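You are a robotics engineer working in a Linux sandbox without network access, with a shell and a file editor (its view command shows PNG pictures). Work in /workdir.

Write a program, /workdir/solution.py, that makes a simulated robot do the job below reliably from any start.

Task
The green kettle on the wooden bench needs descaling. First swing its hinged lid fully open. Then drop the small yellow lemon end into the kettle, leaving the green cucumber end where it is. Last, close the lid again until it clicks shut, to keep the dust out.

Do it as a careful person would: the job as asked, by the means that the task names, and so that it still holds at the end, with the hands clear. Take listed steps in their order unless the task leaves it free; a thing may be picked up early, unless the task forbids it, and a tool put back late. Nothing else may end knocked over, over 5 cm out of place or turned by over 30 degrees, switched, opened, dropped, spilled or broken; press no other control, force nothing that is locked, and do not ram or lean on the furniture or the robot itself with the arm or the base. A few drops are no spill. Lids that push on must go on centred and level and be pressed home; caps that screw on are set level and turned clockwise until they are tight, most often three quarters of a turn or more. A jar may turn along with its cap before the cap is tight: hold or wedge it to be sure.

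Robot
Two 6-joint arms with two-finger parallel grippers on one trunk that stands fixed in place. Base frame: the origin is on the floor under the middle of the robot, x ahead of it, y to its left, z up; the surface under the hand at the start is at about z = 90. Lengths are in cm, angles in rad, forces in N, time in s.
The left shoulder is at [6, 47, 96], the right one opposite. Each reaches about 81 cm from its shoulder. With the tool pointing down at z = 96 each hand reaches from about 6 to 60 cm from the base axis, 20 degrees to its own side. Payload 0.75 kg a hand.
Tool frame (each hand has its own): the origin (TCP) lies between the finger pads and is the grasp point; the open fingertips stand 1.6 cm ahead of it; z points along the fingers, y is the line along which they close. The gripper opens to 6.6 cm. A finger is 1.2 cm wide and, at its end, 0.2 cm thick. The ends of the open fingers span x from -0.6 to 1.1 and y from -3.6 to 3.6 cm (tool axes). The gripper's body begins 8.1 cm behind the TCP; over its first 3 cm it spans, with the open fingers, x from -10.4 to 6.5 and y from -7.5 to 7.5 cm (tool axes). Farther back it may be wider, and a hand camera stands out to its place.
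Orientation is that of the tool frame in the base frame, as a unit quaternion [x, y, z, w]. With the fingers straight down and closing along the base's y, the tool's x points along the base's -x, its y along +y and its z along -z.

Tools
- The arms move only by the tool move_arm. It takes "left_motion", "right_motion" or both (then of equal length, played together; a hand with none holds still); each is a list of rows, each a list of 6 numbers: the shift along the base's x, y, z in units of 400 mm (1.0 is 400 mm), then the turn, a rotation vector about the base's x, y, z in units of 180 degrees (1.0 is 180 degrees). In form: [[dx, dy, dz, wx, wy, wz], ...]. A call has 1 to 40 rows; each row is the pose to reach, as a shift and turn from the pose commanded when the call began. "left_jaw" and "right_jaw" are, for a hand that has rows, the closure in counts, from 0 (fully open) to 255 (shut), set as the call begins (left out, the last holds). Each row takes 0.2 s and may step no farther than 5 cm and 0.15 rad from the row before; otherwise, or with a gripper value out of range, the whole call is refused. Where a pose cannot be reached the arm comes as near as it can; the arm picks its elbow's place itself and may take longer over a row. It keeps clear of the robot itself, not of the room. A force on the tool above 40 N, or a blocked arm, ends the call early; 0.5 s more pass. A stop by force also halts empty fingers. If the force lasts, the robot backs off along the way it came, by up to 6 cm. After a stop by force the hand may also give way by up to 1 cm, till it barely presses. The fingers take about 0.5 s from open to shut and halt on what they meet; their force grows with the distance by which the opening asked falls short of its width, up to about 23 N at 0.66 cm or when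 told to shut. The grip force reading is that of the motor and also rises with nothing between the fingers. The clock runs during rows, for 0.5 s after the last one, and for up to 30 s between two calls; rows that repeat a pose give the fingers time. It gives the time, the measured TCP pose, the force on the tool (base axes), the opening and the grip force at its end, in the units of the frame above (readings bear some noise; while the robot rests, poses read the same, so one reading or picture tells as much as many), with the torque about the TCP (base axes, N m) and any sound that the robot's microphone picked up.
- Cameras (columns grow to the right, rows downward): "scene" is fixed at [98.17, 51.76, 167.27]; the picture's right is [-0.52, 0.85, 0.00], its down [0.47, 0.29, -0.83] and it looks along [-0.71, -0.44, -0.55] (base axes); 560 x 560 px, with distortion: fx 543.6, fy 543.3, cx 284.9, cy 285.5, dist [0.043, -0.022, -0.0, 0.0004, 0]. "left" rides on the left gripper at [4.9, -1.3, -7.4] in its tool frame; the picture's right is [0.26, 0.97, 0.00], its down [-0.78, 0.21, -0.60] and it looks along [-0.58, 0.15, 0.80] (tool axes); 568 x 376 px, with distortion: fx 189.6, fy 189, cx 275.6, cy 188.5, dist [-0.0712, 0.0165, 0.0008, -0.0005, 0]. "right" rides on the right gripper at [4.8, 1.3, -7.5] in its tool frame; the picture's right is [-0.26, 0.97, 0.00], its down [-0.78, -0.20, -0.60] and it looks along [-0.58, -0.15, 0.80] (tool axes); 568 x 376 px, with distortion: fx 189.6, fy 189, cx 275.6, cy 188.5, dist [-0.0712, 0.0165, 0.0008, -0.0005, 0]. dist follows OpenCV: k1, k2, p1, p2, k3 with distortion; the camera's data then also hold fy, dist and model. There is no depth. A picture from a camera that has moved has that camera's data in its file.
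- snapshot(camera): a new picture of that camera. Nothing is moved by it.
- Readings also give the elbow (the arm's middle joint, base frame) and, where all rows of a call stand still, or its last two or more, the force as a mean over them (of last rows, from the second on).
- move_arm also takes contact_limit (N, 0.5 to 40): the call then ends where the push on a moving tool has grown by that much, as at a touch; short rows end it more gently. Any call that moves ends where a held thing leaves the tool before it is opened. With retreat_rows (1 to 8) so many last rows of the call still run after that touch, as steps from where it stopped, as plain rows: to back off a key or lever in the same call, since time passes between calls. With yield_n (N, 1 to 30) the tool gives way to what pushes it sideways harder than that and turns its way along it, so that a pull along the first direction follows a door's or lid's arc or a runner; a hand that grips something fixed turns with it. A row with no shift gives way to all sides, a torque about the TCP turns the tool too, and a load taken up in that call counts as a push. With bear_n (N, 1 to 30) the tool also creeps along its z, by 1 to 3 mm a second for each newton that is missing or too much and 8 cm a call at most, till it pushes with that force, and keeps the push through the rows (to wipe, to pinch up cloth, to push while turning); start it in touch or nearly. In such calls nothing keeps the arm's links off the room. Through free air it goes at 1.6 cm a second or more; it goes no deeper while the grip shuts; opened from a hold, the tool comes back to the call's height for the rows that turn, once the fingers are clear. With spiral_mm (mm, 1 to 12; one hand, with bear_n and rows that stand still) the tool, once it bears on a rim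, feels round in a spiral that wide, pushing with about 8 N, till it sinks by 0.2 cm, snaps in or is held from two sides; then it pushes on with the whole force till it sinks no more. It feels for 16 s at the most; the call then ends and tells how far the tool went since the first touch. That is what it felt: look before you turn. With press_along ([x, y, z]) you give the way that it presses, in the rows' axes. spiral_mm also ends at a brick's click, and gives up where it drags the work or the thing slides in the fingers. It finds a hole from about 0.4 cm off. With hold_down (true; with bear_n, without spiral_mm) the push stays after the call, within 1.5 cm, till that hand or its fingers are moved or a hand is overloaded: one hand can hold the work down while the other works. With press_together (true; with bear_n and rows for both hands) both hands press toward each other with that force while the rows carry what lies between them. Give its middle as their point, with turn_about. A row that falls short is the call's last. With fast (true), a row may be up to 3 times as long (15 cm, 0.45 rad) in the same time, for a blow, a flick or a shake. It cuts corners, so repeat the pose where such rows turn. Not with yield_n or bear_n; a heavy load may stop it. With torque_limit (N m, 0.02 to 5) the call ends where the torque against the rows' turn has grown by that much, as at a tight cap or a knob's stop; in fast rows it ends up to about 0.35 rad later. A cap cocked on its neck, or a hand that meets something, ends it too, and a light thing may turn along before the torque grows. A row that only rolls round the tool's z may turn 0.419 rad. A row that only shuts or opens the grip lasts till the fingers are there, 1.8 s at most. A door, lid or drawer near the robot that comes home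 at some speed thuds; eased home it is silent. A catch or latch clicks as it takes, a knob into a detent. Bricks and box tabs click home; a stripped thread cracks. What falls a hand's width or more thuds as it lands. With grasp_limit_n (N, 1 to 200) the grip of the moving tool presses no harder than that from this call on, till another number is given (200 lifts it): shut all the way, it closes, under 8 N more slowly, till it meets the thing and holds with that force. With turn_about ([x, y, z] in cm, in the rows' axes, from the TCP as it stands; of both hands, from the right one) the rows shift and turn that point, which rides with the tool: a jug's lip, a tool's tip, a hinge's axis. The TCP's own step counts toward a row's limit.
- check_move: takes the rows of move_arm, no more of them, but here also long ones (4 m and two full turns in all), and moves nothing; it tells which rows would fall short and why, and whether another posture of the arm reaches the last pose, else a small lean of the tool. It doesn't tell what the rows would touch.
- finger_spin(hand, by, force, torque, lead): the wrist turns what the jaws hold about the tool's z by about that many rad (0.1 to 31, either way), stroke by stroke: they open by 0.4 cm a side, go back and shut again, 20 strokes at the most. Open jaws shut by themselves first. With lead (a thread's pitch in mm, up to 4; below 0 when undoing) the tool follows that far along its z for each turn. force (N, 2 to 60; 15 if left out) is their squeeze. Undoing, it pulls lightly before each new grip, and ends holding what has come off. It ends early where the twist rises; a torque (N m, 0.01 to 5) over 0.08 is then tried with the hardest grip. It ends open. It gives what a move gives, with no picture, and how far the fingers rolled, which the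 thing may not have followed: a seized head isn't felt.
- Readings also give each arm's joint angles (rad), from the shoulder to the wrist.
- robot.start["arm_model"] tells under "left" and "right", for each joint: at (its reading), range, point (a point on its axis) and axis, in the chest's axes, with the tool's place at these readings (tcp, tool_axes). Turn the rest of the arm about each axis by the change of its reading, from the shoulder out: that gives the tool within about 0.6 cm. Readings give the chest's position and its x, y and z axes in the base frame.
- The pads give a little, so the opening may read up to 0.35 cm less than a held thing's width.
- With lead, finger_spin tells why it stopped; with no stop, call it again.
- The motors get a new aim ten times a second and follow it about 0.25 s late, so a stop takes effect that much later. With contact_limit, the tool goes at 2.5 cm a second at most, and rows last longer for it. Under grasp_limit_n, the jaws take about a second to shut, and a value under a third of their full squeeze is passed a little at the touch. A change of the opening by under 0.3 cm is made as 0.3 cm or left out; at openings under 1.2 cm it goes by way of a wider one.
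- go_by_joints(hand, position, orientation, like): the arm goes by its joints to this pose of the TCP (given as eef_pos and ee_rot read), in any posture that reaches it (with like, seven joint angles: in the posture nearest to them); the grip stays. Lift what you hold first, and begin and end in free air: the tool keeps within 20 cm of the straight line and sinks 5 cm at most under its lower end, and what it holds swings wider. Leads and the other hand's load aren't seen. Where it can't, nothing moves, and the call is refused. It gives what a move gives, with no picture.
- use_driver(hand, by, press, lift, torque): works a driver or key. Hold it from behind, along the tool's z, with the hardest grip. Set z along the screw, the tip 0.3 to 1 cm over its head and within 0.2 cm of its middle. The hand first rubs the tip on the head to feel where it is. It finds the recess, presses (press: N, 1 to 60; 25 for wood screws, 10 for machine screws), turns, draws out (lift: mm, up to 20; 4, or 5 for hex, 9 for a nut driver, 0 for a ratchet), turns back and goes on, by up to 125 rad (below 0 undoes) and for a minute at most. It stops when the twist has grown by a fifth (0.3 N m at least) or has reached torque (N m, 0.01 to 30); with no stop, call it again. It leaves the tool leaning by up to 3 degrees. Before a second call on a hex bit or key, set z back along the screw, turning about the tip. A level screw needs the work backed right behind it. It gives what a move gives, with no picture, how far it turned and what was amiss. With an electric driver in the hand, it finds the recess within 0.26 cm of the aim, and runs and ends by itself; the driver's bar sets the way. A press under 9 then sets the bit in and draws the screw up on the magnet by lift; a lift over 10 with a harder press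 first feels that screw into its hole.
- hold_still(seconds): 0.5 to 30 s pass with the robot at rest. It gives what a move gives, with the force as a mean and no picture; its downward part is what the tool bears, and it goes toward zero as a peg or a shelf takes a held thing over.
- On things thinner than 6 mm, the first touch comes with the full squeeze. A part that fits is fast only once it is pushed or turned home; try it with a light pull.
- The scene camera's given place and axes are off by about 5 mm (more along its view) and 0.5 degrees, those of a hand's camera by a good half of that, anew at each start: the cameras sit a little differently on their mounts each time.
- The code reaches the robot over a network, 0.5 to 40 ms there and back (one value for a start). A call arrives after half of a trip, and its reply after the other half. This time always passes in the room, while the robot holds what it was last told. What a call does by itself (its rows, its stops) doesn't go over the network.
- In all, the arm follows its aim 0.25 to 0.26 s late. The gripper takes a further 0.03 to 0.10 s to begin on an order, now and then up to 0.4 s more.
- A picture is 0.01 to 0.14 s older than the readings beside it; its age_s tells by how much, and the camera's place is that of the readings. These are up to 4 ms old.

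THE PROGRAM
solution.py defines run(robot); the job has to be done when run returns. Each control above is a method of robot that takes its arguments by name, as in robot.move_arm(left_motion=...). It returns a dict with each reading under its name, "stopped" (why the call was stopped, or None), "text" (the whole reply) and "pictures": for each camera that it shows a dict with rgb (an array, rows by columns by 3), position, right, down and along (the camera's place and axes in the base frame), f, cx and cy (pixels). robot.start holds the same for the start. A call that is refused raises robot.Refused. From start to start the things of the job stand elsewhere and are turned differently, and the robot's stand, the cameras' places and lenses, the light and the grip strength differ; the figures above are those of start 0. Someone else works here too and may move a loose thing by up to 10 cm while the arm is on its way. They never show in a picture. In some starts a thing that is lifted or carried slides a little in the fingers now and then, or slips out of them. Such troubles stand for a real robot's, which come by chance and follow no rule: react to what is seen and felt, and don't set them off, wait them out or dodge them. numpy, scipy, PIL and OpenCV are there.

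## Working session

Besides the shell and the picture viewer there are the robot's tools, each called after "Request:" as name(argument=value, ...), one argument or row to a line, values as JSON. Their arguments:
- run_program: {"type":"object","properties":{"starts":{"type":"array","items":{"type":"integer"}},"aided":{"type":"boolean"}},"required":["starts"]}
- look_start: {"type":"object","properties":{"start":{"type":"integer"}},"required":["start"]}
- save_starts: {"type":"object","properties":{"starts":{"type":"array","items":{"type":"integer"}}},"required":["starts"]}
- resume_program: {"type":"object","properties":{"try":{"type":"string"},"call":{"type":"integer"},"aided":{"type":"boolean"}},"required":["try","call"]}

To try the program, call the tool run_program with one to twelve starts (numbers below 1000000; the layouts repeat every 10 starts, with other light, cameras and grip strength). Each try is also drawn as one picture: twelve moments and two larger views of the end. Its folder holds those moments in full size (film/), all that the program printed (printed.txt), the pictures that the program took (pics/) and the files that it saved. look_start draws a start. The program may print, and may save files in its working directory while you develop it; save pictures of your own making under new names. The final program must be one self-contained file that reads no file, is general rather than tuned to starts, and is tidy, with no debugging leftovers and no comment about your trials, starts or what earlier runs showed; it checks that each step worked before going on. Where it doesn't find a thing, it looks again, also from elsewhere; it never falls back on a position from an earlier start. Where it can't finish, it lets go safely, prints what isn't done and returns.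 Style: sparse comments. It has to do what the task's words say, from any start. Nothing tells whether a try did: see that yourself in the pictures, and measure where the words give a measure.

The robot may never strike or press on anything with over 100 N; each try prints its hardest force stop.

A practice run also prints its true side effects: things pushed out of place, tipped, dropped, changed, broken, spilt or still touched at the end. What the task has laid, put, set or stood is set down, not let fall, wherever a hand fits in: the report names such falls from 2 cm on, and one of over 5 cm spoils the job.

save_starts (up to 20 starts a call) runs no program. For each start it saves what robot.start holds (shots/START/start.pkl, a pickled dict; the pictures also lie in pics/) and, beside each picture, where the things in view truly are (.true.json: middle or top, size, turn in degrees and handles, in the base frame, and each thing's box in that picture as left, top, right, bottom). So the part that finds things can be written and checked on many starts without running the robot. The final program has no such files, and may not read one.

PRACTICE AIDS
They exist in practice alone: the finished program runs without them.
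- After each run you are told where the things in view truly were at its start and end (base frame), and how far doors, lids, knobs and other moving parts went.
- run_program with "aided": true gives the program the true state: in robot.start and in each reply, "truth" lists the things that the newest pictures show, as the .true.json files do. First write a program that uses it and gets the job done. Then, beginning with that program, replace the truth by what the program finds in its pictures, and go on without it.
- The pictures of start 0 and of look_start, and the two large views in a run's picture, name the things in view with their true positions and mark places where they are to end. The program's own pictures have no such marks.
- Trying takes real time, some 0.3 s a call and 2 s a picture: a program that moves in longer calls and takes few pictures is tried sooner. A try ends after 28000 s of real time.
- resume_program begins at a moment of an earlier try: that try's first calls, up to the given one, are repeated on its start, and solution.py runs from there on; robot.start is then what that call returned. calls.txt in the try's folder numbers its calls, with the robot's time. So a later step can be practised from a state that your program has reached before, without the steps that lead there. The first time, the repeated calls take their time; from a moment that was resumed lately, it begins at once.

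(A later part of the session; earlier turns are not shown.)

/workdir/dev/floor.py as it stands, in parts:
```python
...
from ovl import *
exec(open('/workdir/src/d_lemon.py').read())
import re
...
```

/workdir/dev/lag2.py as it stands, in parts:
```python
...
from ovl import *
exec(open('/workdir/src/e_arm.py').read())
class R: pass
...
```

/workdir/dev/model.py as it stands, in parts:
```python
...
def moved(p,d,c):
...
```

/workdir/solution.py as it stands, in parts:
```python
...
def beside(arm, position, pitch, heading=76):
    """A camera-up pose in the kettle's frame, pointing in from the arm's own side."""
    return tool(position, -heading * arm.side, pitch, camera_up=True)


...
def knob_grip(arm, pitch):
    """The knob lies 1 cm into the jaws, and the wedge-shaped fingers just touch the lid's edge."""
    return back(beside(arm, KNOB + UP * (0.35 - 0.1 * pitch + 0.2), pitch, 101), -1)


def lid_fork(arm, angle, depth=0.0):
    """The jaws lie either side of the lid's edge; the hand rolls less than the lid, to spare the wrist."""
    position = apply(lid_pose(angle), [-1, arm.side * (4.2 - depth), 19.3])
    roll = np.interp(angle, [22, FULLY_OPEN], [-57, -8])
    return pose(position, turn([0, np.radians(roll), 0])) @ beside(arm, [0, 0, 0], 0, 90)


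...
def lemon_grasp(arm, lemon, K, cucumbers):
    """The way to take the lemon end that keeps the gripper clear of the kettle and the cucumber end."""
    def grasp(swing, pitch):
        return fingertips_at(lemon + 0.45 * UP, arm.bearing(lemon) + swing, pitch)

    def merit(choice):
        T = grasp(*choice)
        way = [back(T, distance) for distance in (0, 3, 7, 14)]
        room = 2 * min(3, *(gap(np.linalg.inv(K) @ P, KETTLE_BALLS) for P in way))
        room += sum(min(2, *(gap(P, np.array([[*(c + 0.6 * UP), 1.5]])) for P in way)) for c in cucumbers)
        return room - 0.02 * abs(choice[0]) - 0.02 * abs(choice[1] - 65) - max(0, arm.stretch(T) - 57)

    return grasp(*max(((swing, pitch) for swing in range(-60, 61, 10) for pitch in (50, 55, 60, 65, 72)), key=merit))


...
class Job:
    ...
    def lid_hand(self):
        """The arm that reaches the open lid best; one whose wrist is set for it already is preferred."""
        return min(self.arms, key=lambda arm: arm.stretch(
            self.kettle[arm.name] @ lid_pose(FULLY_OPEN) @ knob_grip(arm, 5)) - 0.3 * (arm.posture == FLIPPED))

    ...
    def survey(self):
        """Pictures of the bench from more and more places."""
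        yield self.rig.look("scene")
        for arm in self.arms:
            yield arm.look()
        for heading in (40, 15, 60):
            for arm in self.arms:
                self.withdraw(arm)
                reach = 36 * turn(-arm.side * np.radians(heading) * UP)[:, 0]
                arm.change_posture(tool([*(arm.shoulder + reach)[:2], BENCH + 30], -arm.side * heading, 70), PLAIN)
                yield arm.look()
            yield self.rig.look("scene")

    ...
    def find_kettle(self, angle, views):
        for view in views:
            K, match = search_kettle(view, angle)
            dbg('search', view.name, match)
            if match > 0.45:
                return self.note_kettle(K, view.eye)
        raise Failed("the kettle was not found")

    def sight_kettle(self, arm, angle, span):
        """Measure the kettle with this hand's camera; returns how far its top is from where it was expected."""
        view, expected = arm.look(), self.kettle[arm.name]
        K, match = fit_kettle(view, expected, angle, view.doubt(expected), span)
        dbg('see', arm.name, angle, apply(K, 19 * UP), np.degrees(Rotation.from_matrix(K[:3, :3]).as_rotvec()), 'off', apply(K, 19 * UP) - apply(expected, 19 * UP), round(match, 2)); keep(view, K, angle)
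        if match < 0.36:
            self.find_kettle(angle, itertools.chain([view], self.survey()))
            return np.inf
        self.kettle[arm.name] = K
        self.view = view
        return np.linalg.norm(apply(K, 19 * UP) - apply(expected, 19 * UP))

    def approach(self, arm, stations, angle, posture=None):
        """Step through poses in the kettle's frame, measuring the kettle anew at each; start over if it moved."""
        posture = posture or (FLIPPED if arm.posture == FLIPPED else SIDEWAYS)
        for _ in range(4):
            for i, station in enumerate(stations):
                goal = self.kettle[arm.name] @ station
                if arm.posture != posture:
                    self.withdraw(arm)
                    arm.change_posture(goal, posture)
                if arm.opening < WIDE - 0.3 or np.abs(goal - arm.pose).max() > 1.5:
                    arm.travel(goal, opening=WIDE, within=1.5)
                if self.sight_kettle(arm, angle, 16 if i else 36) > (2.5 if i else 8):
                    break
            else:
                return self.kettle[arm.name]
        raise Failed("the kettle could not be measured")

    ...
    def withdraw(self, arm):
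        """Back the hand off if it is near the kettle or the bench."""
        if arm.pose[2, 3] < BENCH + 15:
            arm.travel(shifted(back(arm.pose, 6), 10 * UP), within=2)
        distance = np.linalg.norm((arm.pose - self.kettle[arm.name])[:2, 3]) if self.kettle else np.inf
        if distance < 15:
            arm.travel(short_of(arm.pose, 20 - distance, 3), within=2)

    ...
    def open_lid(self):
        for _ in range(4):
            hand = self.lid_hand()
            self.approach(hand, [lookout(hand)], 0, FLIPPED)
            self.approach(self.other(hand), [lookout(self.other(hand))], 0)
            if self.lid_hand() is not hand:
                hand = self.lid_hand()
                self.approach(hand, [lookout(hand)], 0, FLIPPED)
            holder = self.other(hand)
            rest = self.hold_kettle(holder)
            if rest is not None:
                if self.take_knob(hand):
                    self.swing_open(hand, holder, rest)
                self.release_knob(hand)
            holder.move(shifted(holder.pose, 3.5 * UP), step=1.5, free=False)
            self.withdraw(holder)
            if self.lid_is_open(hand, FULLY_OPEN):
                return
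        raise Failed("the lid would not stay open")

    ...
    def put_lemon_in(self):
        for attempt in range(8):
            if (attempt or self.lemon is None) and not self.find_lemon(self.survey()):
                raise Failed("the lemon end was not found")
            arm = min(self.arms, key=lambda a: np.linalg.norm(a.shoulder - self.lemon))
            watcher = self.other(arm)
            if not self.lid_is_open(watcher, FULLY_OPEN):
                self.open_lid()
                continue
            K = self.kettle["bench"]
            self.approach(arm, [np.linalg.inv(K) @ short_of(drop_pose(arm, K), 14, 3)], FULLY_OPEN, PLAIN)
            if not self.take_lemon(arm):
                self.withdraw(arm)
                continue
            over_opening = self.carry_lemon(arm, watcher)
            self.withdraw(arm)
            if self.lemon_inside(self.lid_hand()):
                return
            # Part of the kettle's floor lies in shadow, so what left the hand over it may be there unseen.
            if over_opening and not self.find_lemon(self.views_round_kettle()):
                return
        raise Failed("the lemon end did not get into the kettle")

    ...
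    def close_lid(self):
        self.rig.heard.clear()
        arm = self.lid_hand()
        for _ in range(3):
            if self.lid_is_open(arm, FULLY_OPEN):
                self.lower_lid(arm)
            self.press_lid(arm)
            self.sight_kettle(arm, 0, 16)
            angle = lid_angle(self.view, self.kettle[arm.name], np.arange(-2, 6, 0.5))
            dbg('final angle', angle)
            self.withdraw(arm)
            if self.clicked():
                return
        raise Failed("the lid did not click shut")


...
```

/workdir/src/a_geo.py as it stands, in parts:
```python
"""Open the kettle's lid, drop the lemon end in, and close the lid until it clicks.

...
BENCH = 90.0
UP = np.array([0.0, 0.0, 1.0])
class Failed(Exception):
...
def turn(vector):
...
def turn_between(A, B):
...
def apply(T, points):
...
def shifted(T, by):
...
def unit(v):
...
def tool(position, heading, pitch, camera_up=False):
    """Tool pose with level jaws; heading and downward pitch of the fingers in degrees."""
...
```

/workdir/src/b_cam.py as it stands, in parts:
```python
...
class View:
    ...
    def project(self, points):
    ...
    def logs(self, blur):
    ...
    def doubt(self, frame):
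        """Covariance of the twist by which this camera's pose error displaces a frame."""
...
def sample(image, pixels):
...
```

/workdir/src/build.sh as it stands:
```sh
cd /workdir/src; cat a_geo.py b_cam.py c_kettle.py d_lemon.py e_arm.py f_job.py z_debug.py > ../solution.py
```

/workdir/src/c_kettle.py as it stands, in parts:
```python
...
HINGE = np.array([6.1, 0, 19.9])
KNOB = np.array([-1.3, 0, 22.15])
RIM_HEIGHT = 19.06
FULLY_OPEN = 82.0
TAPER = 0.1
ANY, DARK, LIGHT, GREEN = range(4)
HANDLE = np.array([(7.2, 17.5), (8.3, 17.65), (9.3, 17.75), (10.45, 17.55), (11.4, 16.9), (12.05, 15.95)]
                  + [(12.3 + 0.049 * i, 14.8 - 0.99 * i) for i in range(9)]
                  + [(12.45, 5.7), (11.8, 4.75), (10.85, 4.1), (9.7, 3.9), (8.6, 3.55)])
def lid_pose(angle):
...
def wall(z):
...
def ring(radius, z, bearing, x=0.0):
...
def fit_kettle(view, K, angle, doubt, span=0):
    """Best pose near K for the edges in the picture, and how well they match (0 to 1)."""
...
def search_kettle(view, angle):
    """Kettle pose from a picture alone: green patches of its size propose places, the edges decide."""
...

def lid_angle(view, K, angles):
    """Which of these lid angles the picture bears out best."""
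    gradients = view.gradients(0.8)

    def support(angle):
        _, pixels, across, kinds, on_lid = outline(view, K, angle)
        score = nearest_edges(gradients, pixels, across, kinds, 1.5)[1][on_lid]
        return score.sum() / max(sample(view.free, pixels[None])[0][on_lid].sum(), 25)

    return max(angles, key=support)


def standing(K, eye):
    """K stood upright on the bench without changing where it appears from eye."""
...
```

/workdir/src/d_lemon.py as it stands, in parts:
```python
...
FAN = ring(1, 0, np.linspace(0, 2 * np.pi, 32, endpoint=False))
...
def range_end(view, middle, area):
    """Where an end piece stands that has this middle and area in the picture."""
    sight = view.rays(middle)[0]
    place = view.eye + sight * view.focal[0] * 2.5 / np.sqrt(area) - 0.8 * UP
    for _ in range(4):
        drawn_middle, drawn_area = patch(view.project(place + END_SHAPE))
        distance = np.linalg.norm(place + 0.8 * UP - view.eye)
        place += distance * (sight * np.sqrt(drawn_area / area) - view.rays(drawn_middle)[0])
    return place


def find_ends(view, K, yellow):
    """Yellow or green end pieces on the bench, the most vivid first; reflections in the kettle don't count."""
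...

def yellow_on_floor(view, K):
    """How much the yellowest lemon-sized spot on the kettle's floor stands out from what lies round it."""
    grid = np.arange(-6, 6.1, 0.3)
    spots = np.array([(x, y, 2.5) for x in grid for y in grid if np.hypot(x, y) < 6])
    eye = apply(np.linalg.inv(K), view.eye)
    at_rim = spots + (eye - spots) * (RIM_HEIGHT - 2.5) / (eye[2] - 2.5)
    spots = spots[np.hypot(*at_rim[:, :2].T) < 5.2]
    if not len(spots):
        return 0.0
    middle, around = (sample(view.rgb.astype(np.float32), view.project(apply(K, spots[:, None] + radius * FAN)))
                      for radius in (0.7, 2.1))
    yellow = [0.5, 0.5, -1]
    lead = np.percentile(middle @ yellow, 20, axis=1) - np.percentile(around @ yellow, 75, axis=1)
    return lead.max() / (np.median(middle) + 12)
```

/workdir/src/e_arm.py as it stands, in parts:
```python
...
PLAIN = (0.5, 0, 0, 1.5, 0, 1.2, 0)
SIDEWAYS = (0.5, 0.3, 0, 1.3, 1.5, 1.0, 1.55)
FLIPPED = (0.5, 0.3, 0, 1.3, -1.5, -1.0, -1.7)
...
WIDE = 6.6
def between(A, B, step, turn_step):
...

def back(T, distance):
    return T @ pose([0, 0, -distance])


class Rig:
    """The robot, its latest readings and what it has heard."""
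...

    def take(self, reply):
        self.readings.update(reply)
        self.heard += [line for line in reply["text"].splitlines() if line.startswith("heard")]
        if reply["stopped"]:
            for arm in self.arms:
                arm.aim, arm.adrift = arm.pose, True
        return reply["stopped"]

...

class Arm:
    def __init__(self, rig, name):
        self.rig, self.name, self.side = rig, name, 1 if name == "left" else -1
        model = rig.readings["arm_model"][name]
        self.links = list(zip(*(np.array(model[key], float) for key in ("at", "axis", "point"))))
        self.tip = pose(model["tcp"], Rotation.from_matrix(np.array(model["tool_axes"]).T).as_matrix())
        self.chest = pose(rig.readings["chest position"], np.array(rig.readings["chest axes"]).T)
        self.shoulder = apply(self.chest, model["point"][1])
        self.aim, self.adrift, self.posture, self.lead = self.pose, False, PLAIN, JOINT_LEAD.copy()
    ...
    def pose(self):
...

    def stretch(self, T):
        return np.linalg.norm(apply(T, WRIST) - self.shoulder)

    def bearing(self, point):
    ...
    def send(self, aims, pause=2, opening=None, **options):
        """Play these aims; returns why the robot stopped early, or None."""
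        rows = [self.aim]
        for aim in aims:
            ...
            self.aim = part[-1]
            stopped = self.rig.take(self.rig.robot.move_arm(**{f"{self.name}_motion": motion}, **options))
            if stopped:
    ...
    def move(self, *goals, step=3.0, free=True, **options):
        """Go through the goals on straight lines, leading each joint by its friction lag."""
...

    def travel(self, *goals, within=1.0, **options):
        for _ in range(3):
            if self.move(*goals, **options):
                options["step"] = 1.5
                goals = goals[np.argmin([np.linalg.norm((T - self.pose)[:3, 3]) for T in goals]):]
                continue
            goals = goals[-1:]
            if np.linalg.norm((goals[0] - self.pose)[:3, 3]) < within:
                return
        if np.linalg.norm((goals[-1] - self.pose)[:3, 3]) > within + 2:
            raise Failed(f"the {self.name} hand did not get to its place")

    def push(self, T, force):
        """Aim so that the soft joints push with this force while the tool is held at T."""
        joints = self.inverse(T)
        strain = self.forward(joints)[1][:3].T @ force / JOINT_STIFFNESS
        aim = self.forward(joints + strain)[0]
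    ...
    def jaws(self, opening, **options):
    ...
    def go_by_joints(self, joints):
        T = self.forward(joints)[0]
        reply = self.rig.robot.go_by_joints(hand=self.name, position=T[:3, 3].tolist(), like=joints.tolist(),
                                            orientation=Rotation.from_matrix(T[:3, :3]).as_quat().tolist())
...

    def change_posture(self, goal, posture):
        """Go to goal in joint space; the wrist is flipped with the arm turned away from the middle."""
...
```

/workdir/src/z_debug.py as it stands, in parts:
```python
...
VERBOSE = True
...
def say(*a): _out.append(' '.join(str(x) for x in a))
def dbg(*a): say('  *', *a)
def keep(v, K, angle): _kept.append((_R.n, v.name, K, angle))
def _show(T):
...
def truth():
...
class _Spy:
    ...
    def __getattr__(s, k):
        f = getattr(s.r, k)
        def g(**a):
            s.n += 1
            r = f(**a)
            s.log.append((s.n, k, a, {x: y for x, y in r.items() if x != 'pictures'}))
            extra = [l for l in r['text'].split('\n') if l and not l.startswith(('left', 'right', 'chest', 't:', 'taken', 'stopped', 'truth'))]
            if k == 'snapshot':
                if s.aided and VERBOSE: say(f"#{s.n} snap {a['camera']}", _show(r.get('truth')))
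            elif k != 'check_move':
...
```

```bash
cd /workdir; cp src/f_job.py src/f_job_v1.txt; cat > src/f_job.py <<'E'
# ---------------------------------------------------------------- where the hands go

# Points on the gripper (fingers, rail, camera, and the housing opposite the camera), in the tool's frame.
GRIPPER = np.array([(x, side * y, z) for side in (-1, 1) for x, y, z in
                    [(0, 2.9, 1.6), (1.4, 4.2, -1.5), (-1.4, 4.2, -1.5), (2.7, 5.8, -5.5), (-2.7, 5.8, -5.5)]
                    + [(x, y, z) for z in (-8.1, -11) for x, y in
                       [(2.5, 7.5), (-2.5, 7.5), (2.5, 4), (-2.5, 4), (6.5, 3), (-6.5, 2.2), (-10.4, 2.2)]]])
# Balls (x, y, z, radius) that cover the kettle with its open lid, spout, switch and handle.
KETTLE_BALLS = np.array([(0, 0, z, wall(z)) for z in range(1, 16, 2)]
                        + [(*p, 1.2) for p in ring(4.9, 18.3, np.arange(0, 6.28, 0.4))]
                        + [(-6.3, 0, 18, 1.8), (5.5, -9.5, 2, 3)]
                        + [(5.3, y, z, 1.8) for y in (-4, -2, 0, 2, 4) for z in (21.5, 24, 26.5, 29)]
                        + [(x, 0, z, 1.2) for x, z in HANDLE])
EASY_STRETCH = 58.2
FIRM_PITCH = 9
HOLDING_FORCE = 25
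LEMON_GRIP, SLIDING_GRIP, FULL_GRIP = 6, 10, 200


def gap(T, balls):
    return (np.linalg.norm(apply(T, GRIPPER)[:, None] - balls[:, :3], axis=2) - balls[:, 3]).min()


def beside(arm, position, pitch, heading=76):
    """A camera-up pose in the kettle's frame, pointing in from the arm's own side."""
    return tool(position, -heading * arm.side, pitch, camera_up=True)


def lookout(arm, distance=18):
    return back(beside(arm, [-1.5, 0, 25], 18), distance)


def knob_grip(arm, pitch):
    """The knob lies 1 cm into the jaws, and the wedge-shaped fingers just touch the lid's edge."""
    return back(beside(arm, KNOB + UP * (0.55 - 0.1 * pitch), pitch, 101), -1)


def lid_fork(arm, angle, out=0.0):
    """The jaws lie either side of the lid's edge; the hand rolls less than the lid, to spare the wrist."""
    position = apply(lid_pose(angle), [-2.3, arm.side * (4 + out), 19.5])
    roll = np.interp(angle, [26, FULLY_OPEN], [-57, -8])
    return pose(position, turn([0, np.radians(roll), 0])) @ beside(arm, [0, 0, 0], 0, 90)


def fingertips_at(point, heading, pitch):
    return back(tool(point, heading, pitch), 1.6)


def lemon_grasp(arm, lemon, K, cucumbers):
    """The way to take the lemon end that keeps the gripper clear of the kettle and the cucumber end."""
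    def grasp(swing, pitch):
        return fingertips_at(lemon + 0.45 * UP, arm.bearing(lemon) + swing, pitch)

    def merit(choice):
        T = grasp(*choice)
        way = [back(T, distance) for distance in (0, 3, 7, 14)] + [shifted(T, 4 * UP)]
        room = 2 * min(3, *(gap(np.linalg.inv(K) @ P, KETTLE_BALLS) for P in way))
        room += sum(min(2, *(gap(P, np.array([[*(c + 0.6 * UP), 1.5]])) for P in way)) for c in cucumbers)
        return room - 0.02 * abs(choice[0]) - 0.02 * abs(choice[1] - 65) - max(0, arm.stretch(T) - 57)

    return grasp(*max(itertools.product(range(-60, 61, 10), (50, 55, 60, 65, 72)), key=merit))


def drop_pose(arm, K):
    point = apply(K, [-1, 0, RIM_HEIGHT + 2])
    poses = [fingertips_at(point, arm.bearing(point), pitch) for pitch in (45, 40, 35, 30, 25, 20)]
    return next((T for T in poses if arm.stretch(T) < 56), poses[-1])


def short_of(T, distance, rise):
    return shifted(T, rise * UP - distance * unit(T[:3, 2] * [1, 1, 0]))


def holds_knob(arm):
    return 1.2 < arm.opening < 2.5


def holds_lemon(arm):
    return 1.2 < arm.opening < 3.5


# ---------------------------------------------------------------- the job

class Job:
    def __init__(self, robot):
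        self.rig = Rig(robot)
        self.arms = self.rig.arms
        self.kettle = {}  # its pose as each camera has it
        self.lid = SHUT
        self.view = None
        self.lemon, self.cucumbers = None, []
        self.carried = None  # the arm that holds the lemon end, and where it took it

    def other(self, arm):
        return self.arms[arm is self.arms[0]]

    def lid_hand(self):
        """The arm that reaches the open lid best; one whose wrist is set for it already is preferred."""
        return min(self.arms, key=lambda arm: arm.stretch(
            self.kettle[arm.name] @ lid_pose(FULLY_OPEN) @ knob_grip(arm, 5)) - 0.3 * (arm.posture == FLIPPED))

    def withdraw(self, arm):
        """Back the hand off if it is near the kettle or the bench."""
        if arm.pose[2, 3] < BENCH + 15:
            arm.travel(shifted(back(arm.pose, 6), 10 * UP), within=2)
        distance = np.linalg.norm((arm.pose - self.kettle[arm.name])[:2, 3]) if self.kettle else np.inf
        if distance < 15:
            arm.travel(short_of(arm.pose, 20 - distance, 3), within=2)

    def let_go(self):
        with contextlib.suppress(Failed, self.rig.robot.Refused):
            self.put_lemon_back()
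        for arm in self.arms:
            with contextlib.suppress(Failed, self.rig.robot.Refused):
                if arm.opening < 0.5:
                    arm.move(shifted(arm.pose, 3 * UP), step=1.5)
                else:
                    arm.jaws(WIDE)
                self.withdraw(arm)

    # ---- looking

    def survey(self):
        """Pictures of the bench from more and more places."""
        for camera in ("scene", "left", "right"):
            yield self.rig.look(camera)
        for heading in (40, 15, 60):
            for arm in self.arms:
                self.withdraw(arm)
                reach = 32 * turn(-arm.side * np.radians(heading) * UP)[:, 0]
                arm.change_posture(tool([*(arm.shoulder + reach)[:2], BENCH + 32], -arm.side * heading, 70), PLAIN)
                yield arm.look()
            yield self.rig.look("scene")

    def views_round_kettle(self):
        yield self.rig.look("scene")
        for arm in self.arms:
            self.approach(arm, lookout(arm))
            yield self.view

    def lid_states(self):
        return self.lid, AJAR if self.lid == FULLY_OPEN else FULLY_OPEN

    def find_kettle(self, views):
        for view in views:
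            (K, match), lid = max(((search_kettle(view, lid), lid) for lid in self.lid_states()),
                                  key=lambda fit: fit[0][1])
            dbg('search', view.name, lid, match)
            if match > 0.5:
                self.kettle, self.lid = dict.fromkeys(("scene", "left", "right"), standing(K, view.eye)), lid
                return
        raise Failed("the kettle was not found")

    def sight_kettle(self, arm, near):
        """Measure the kettle with this hand's camera; returns how far its top is from where it was expected."""
        view, expected = arm.look(), self.kettle[arm.name]
        fits = [(*fit_kettle(view, expected, lid, view.doubt(expected), 16 if near else 36), lid)
                for lid in self.lid_states()]
        K, match, lid = max(fits, key=lambda fit: fit[1])
        shift = np.linalg.norm(apply(K - expected, RIM_HEIGHT * UP))
        dbg('see', arm.name, lid, apply(K, 19 * UP), np.degrees(Rotation.from_matrix(K[:3, :3]).as_rotvec()), 'off', apply(K - expected, 19 * UP), f'{match:.2f}/{min(f[1] for f in fits):.2f}')
        keep(view, K, lid)
        if match < (0.4 if near else 0.5) or shift > (3 if near else 6):
            self.find_kettle(itertools.chain([view], self.survey()))
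            return np.inf
        self.kettle[arm.name], self.lid, self.view = K, lid, view
        return shift

    def approach(self, arm, *stations, posture=None, near=False):
        """Step through poses in the kettle's frame, measuring the kettle anew at each; start over if it moved."""
        posture = posture or (FLIPPED if arm.posture == FLIPPED else SIDEWAYS)
        for _ in range(4):
            for i, station in enumerate(stations):
                goal = self.kettle[arm.name] @ station
                if arm.posture != posture:
                    self.withdraw(arm)
                    arm.change_posture(goal, posture)
                if arm.opening < WIDE - 0.3 or not arm.is_at(goal, 2):
                    arm.travel(goal, opening=WIDE, within=1.5)
                if self.sight_kettle(arm, near or i > 0) == np.inf:
                    break
            else:
                return self.kettle[arm.name]
        raise Failed("the kettle could not be measured")

    def lid_is_open(self, arm):
        self.approach(arm, lookout(arm))
        return self.lid == FULLY_OPEN

    def find_lemon(self, views):
        for view in views:
            lemons = find_ends(view, self.kettle[view.name], yellow=True)
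            if lemons:
                self.lemon = lemons[0]
                self.cucumbers = find_ends(view, self.kettle[view.name], yellow=False) or self.cucumbers
                return True
        return False

    # ---- opening the lid

    def hold_kettle(self, arm):
        """Bear down on the spout, for the catch is stronger than the kettle is heavy; returns the hand's pose."""
        rest = self.approach(arm, lookout(arm), lookout(arm, 5)) @ beside(arm, [-6.5, 0, 20], 20)
        arm.travel(shifted(rest, 3.5 * UP), opening=0, grasp_limit_n=FULL_GRIP, within=0.6)
        arm.move(rest, step=1.5, free=False)
        arm.push(rest, -HOLDING_FORCE * UP)
        dbg('holder', apply(np.linalg.inv(self.kettle[arm.name]), arm.pose[:3, 3]))
        return rest

    def take_knob(self, arm):
        before, aim = self.kettle[arm.name], knob_grip(arm, 5)
        K = self.approach(arm, shifted(back(aim, 12), 6 * UP), shifted(back(aim, 3.5), 3.5 * UP),
                          posture=FLIPPED, near=True)
        if np.linalg.norm(apply(K - before, KNOB)) > 2.5:
            return False
        grip = K @ knob_grip(arm, FIRM_PITCH)
        arm.travel(shifted(grip, 2.2 * UP), opening=3.8, within=0.4, step=2)
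        arm.move(shifted(grip, -0.6 * UP), step=1, free=False)
        arm.jaws(0, grasp_limit_n=FULL_GRIP)
        dbg('knob', apply(np.linalg.inv(grip), arm.pose[:3, 3]), arm.opening)
        return holds_knob(arm)

    def swing_open(self, hand, holder, rest):
        K, held = self.kettle[hand.name], hand.pose
        grip = np.linalg.inv(K) @ held

        def angle():
            now, shut = apply(np.linalg.inv(K), hand.pose[:3, 3]) - HINGE, grip[:3, 3] - HINGE
            return np.degrees(np.arctan2(now[2], -now[0]) - np.arctan2(shut[2], -shut[0]))

        def bear_down():
            if holder.adrift:  # a stop of either arm also ends the other's push
                holder.push(rest, -HOLDING_FORCE * UP)
                holder.adrift = False

        def swing(end, step=1.2, **options):
            bear_down()
            way = [K @ lid_pose(a) @ grip for a in np.linspace(angle(), end, int(abs(end - angle()) / 6) + 2)[1:]]
            return hand.move(*way, step=step, free=False, **options)

        for force in range(10, 38, 2):
            bear_down()
            hand.push(held, force * K[:3, 2])
            dbg('pull', force, round(angle(), 1), hand.opening)
            if angle() > 2.5 and holds_knob(hand):
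                swing(14)
            if angle() > 9 or not holds_knob(hand):
                break
        else:
            hand.move(held, step=1, free=False)
            return

        # With the catch open, a lighter grip lets the hand tilt flatter, which shortens its reach to the open lid.
        grips = [grip @ np.linalg.inv(knob_grip(hand, FIRM_PITCH)) @ knob_grip(hand, pitch)
                 for pitch in range(FIRM_PITCH, 1, -1)]
        grip = next((G for G in grips if hand.stretch(K @ lid_pose(FULLY_OPEN) @ G) < EASY_STRETCH), grips[-1])
        dbg('ease to', FIRM_PITCH - [G is grip for G in grips].index(True))
        if grip is not grips[0] and holds_knob(hand):
            swing(19, step=0.5, opening=0, grasp_limit_n=SLIDING_GRIP)
        for end in (40, 65, FULLY_OPEN - 3, FULLY_OPEN, FULLY_OPEN + 3, FULLY_OPEN + 6, FULLY_OPEN + 9):
            before, opening = angle(), hand.opening
            if not holds_knob(hand):
                break
            stopped = swing(end, step=1.2 if end < 70 else 0.7, opening=0, grasp_limit_n=FULL_GRIP)
            dbg('swing', end, round(angle(), 1), hand.stretch(hand.pose), hand.opening)
            truth()
            stalled = stopped or angle() - before < 1.6 or hand.opening < opening - 0.04
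            if end > FULLY_OPEN and angle() > FULLY_OPEN - 4 and stalled:
                break

    def release_knob(self, arm):
        arm.jaws(WIDE)
        clear = arm.pose @ pose([0.6, 0, -2.5])
        arm.travel(clear, back(clear, 9), step=1, within=2)

    def open_lid(self):
        for _ in range(4):
            hand = self.lid_hand()
            self.approach(hand, lookout(hand), posture=FLIPPED)
            if self.lid_is_open(self.other(hand)):
                return
            if self.lid_hand() is not hand:
                hand = self.lid_hand()
                self.approach(hand, lookout(hand), posture=FLIPPED)
            holder = self.other(hand)
            rest = self.hold_kettle(holder)
            if holder.is_at(rest, 1.5):
                if self.take_knob(hand) and holder.is_at(rest, 1.5):
                    self.swing_open(hand, holder, rest)
                self.release_knob(hand)
            holder.move(shifted(holder.pose, 3.5 * UP), step=1.5, free=False)
            self.withdraw(holder)
            if self.lid_is_open(hand):
                return
        raise Failed("the lid would not stay open")

    # ---- the lemon end

    def round_kettle(self, arm, goal):
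        K = np.linalg.inv(self.kettle[arm.name])
        if min(gap(K @ T, KETTLE_BALLS) for T in between(arm.pose, goal, 2, 0.1)) > 1.5:
            return [goal]
        return [shifted(T, 10 * unit((arm.shoulder - T[:3, 3]) * [1, 1, 0])) for T in (arm.pose, goal)] + [goal]

    def line_up(self, arm):
        """Close in on the lemon end, looking anew at each step; returns the grasp, or None if the end has gone."""
        grasp = lemon_grasp(arm, self.lemon, self.kettle[arm.name], self.cucumbers)
        for distance in (15, 8, 3.5):
            arm.travel(*self.round_kettle(arm, back(grasp, distance)), opening=WIDE)
            before = self.lemon
            seen = self.find_lemon([arm.look()])
            dbg('lemon', distance, seen, self.lemon, self.cucumbers)
            if not seen or np.linalg.norm(self.lemon - before) > (5 if distance == 15 else 2):
                return None
            if distance == 15:
                grasp = lemon_grasp(arm, self.lemon, self.kettle[arm.name], self.cucumbers)
            else:
                grasp = shifted(grasp, self.lemon - before)
        return grasp

    def take_lemon(self, arm):
        grasp = self.line_up(arm)
        if grasp is None:
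            return False
        arm.travel(back(grasp, 2.2), opening=5.4, within=0.4, step=1.5)
        arm.move(grasp, step=1, free=False)
        arm.jaws(0, grasp_limit_n=LEMON_GRIP)
        dbg('grasp', apply(np.linalg.inv(grasp), arm.pose[:3, 3]), arm.opening)
        if holds_lemon(arm):
            self.carried = arm, grasp
            arm.move(shifted(grasp, 4 * UP), step=1.5, free=False)
            view = arm.look()
            dbg('in hand', yellow_at(view, apply(arm.pose, [0, 0, 1])))
            if holds_lemon(arm) and yellow_at(view, apply(arm.pose, [0, 0, 1])) > 0.15:
                return True
            self.put_lemon_back()
        arm.jaws(5.4)
        return False

    def put_lemon_back(self):
        if self.carried and holds_lemon(self.carried[0]):
            arm, grasp = self.carried
            arm.travel(*self.round_kettle(arm, shifted(grasp, 4 * UP)), shifted(grasp, 0.2 * UP), step=2)
            arm.jaws(5.4)
        self.carried = None

    def drop_lemon(self, arm, watcher):
        """Carry the lemon end to the kettle and let go; True if it left the hand over the opening."""
        K = self.kettle[arm.name]
        drop = drop_pose(arm, K)

        def carry(*way):
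            for _ in range(4):
                if holds_lemon(arm) and not arm.is_at(way[-1], 1) and not arm.move(*way, step=2):
                    way = way[-1:]

        carry(*self.round_kettle(arm, short_of(drop, 9, 1.5)))
        if holds_lemon(arm) and (self.sight_kettle(watcher, near=False) > 1.5 or self.lid != FULLY_OPEN):
            self.put_lemon_back()
            return False
        carry(shifted(drop, 1.5 * UP))
        carry(drop)
        truth()
        over_opening = np.linalg.norm(apply(np.linalg.inv(K) @ arm.pose, [0, 0, 1])[:2]) < 3.5
        if not over_opening:
            self.put_lemon_back()
        arm.jaws(4.4)
        self.carried = None
        if arm.pose[2, 3] > BENCH + RIM_HEIGHT:
            arm.move(shifted(arm.pose, 2.5 * UP), step=2)
        return over_opening

    def lemon_inside(self, arm):
        K = self.approach(arm, lookout(arm))
        if self.lid != FULLY_OPEN:
            return False
        over = K @ beside(arm, [-1.8, -4 * arm.side, 29.5], 25)
        arm.travel(back(over, 10), over, within=1.5)
        view = arm.look()
        dbg('inside', yellow_on_floor(view, K))
        keep(view, K, FULLY_OPEN)
        arm.travel(back(over, 10), K @ lookout(arm), within=2)
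        return yellow_on_floor(view, K) > 0.035

    def put_lemon_in(self):
        for _ in range(10):
            if not self.find_lemon(self.survey()):
                raise Failed("the lemon end was not found")
            arm = min(self.arms, key=lambda a: np.linalg.norm(a.shoulder - self.lemon))
            watcher = self.other(arm)
            if not self.lid_is_open(watcher):
                self.open_lid()
                continue
            K = self.kettle[arm.name]
            self.approach(arm, np.linalg.inv(K) @ short_of(drop_pose(arm, K), 14, 3), posture=PLAIN)
            over_opening = self.take_lemon(arm) and self.drop_lemon(arm, watcher)
            self.withdraw(arm)
            if not over_opening and self.find_lemon([self.rig.look("scene"), arm.look()]):
                continue
            # Part of the kettle's floor lies in shadow, so what left the hand over it may be there unseen.
            if self.lemon_inside(self.lid_hand()) or over_opening and not self.find_lemon(self.views_round_kettle()):
                return
        raise Failed("the lemon end did not get into the kettle")

    # ---- closing the lid

    def lower_lid(self, arm):
        K = self.approach(arm, lookout(arm), lid_fork(arm, FULLY_OPEN, out=8))
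        arm.travel(K @ lid_fork(arm, FULLY_OPEN - 2), step=1.5, within=0.6)
        arm.jaws(3.2)
        truth()
        arm.move(*[K @ lid_fork(arm, angle) for angle in np.linspace(74, 26, 9)], step=1.2, free=False)
        truth()
        arm.move(K @ lid_fork(arm, 23, out=2), step=0.5, free=False)
        truth()
        arm.move(K @ lid_fork(arm, 22, out=4), step=0.5, free=False)
        truth()
        arm.travel(K @ lid_fork(arm, 30, out=10), within=2)
        self.lid = AJAR

    def press_lid(self, arm):
        rest = self.approach(arm, lookout(arm), lookout(arm, 5)) @ beside(arm, KNOB + 1.1 * UP, 20)
        dbg('ajar angle', lid_angle(self.view, self.kettle[arm.name]))
        arm.jaws(0, grasp_limit_n=FULL_GRIP)
        arm.travel(shifted(rest, 2.5 * UP), within=0.5)
        arm.move(rest, step=1, free=False)
        for force in range(4, 37, 4):
            clicked = self.clicked()
            if arm.push(rest, -force * UP) or clicked:
                break
        dbg('press', force)
        truth()
        arm.move(shifted(rest, 3 * UP), step=1.5, free=False)
        self.lid = SHUT

    def clicked(self):
        return any("click" in line for line in self.rig.heard)

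    def close_lid(self):
        self.rig.heard.clear()
        arm = self.lid_hand()
        for _ in range(4):
            if self.lid_is_open(arm):
                self.lower_lid(arm)
            if self.lid_is_open(arm):
                continue
            self.press_lid(arm)
            K = self.approach(arm, lookout(arm, 6), near=True)
            angle = lid_angle(self.view, K)
            dbg('final angle', angle)
            self.withdraw(arm)
            if self.clicked() and angle < AJAR - 0.5:
                return
        raise Failed("the lid did not click shut")


def run(robot):
    job = Job(robot)
    steps = [("open the lid", job.open_lid), ("put the lemon end in", job.put_lemon_in),
             ("close the lid", job.close_lid)]
    try:
        job.find_kettle(job.survey())
        while steps:
            steps[0][1]()
            steps.pop(0)
    except (Failed, robot.Refused) as problem:
        job.let_go()
        print(f"Not done: {', '.join(name for name, _ in steps)} ({problem})")
E
python3 - <<'E'
s=open('src/c_kettle.py').read()
s=s.replace("FULLY_OPEN = 82.0\n","SHUT, AJAR, FULLY_OPEN = 0.0, 2.9, 82.0  # lid angles; at AJAR it rests on its catch\n")
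s=s.replace('''def lid_angle(view, K, angles):
    """Which of these lid angles the picture bears out best."""''','''def lid_angle(view, K):
    """The angle of a nearly shut lid."""''')
s=s.replace("return max(angles, key=support)","return max(np.arange(-2, 8, 0.5), key=support)")
open('src/c_kettle.py','w').write(s)
s=open('src/d_lemon.py').read()
s=s.replace('''def yellow_on_floor(view, K):''','''def yellow_at(view, point):
    """The share of lemon colour close round a point."""
    r, g, b = np.moveaxis(view.logs(0.6), 2, 0)
    yellow = np.float32((r - g > -0.12) & (2 * g - b - r > 0.65))
    spots = np.concatenate([radius * FAN for radius in (0.3, 0.6, 0.9)]) @ view.pose[:3, :3].T
    return sample(yellow, view.project(point + spots)[None]).mean()


def yellow_on_floor(view, K):''')
open('src/d_lemon.py','w').write(s)
s=open('src/e_arm.py').read()
a=s.index("    def take(self, reply):"); b=s.index("class Arm:")
s=s[:a]+'''    def call(self, control, **arguments):
        reply = getattr(self.robot, control)(**arguments)
        self.readings.update(reply)
        self.heard += [line for line in reply["text"].splitlines() if line.startswith("heard")]
        if reply.get("stopped"):
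            for arm in self.arms:
                arm.aim, arm.adrift = arm.pose, True
        return reply

    def look(self, camera):
        return View(camera, self.call("snapshot", camera=camera)["pictures"][camera])


'''+s[b:]
s=s.replace('''stopped = self.rig.take(self.rig.robot.move_arm(**{f"{self.name}_motion": motion}, **options))''','''stopped = self.rig.call("move_arm", **{f"{self.name}_motion": motion}, **options)["stopped"]''')
a=s.index("        reply = self.rig.robot.go_by_joints"); b=s.index("    def change_posture")
s=s[:a]+'''        if not self.rig.call("go_by_joints", hand=self.name, position=T[:3, 3].tolist(), like=joints.tolist(),
                             orientation=Rotation.from_matrix(T[:3, :3]).as_quat().tolist())["stopped"]:
            self.aim, self.adrift = T, False

'''+s[b:]
a=s.index("    def travel("); b=s.index("    def push(")
s=s[:a]+'''    def travel(self, *goals, within=1.0, **options):
        """Move through free air, going on after a stop and correcting what is left over."""
        corrections = 0
        for _ in range(8):
            if self.move(*goals, **options):
                options["step"] = 0.8
                while len(goals) > 1 and distance(self.pose, goals[1]) < distance(*goals[:2]) + 0.5:
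                    goals = goals[1:]
                continue
            goals, corrections = goals[-1:], corrections + 1
            if self.is_at(goals[0], within) or corrections == 3:
                break
        if not self.is_at(goals[-1], within + 2):
            raise Failed(f"the {self.name} hand did not get to its place")

'''+s[b:]
s=s.replace('''    def stretch(self, T):''','''    def is_at(self, T, within):
        return distance(self.pose, T) < within and np.linalg.norm(turn_between(self.pose, T)) < 0.25

    def stretch(self, T):''')
s=s.replace('''def back(T, distance):
    return T @ pose([0, 0, -distance])
''','''def back(T, by):
    return T @ pose([0, 0, -by])


def distance(A, B):
    return np.linalg.norm(A[:3, 3] - B[:3, 3])
''')
open('src/e_arm.py','w').write(s)
s=open('src/z_debug.py').read()
s=s.replace("        f = getattr(s.r, k)\n","        f = getattr(s.r, k)\n        if k == 'Refused': return f\n")
s=s.replace("'stopped', 'truth'))","'stopped', 'truth', 'stops so'))")
s=s.replace("if s.aided and VERBOSE: say(f\"#{s.n} snap {a['camera']}\", _show(r.get('truth')))","say(f\"#{s.n} snap {a['camera']}\", _show(r.get('truth')), *[l for l in extra if 'heard' in l])")
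open('src/z_debug.py','w').write(s)
E
grep -n "distance" src/d_lemon.py src/f_job.py | head -30; sed -i 's/distance = np.linalg.norm(place + 0.8 \* UP - view.eye)/away = np.linalg.norm(place + 0.8 * UP - view.eye)/; s/place += distance \* (sight/place += away * (sight/' src/d_lemon.py; sed -i 's/\bdistance\b/away/g' src/f_job.py; grep -n "away" src/f_job.py | head -30; sh src/build.sh; python3 -c "import solution"
```

```text
src/d_lemon.py:30:        distance = np.linalg.norm(place + 0.8 * UP - view.eye)
src/d_lemon.py:31:        place += distance * (sight * np.sqrt(drawn_area / area) - view.rays(drawn_middle)[0])
src/f_job.py:29:def lookout(arm, distance=18):
src/f_job.py:30:    return back(beside(arm, [-1.5, 0, 25], 18), distance)
src/f_job.py:56:        way = [back(T, distance) for distance in (0, 3, 7, 14)] + [shifted(T, 4 * UP)]
src/f_job.py:70:def short_of(T, distance, rise):
src/f_job.py:71:    return shifted(T, rise * UP - distance * unit(T[:3, 2] * [1, 1, 0]))
src/f_job.py:106:        distance = np.linalg.norm((arm.pose - self.kettle[arm.name])[:2, 3]) if self.kettle else np.inf
src/f_job.py:107:        if distance < 15:
src/f_job.py:108:            arm.travel(short_of(arm.pose, 20 - distance, 3), within=2)
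src/f_job.py:308:        for distance in (15, 8, 3.5):
src/f_job.py:309:            arm.travel(*self.round_kettle(arm, back(grasp, distance)), opening=WIDE)
src/f_job.py:312:            dbg('lemon', distance, seen, self.lemon, self.cucumbers)
src/f_job.py:313:            if not seen or np.linalg.norm(self.lemon - before) > (5 if distance == 15 else 2):
src/f_job.py:315:            if distance == 15:
29:def lookout(arm, away=18):
30:    return back(beside(arm, [-1.5, 0, 25], 18), away)
56:        way = [back(T, away) for away in (0, 3, 7, 14)] + [shifted(T, 4 * UP)]
70:def short_of(T, away, rise):
71:    return shifted(T, rise * UP - away * unit(T[:3, 2] * [1, 1, 0]))
106:        away = np.linalg.norm((arm.pose - self.kettle[arm.name])[:2, 3]) if self.kettle else np.inf
107:        if away < 15:
108:            arm.travel(short_of(arm.pose, 20 - away, 3), within=2)
308:        for away in (15, 8, 3.5):
309:            arm.travel(*self.round_kettle(arm, back(grasp, away)), opening=WIDE)
312:            dbg('lemon', away, seen, self.lemon, self.cucumbers)
313:            if not seen or np.linalg.norm(self.lemon - before) > (5 if away == 15 else 2):
315:            if away == 15:
```

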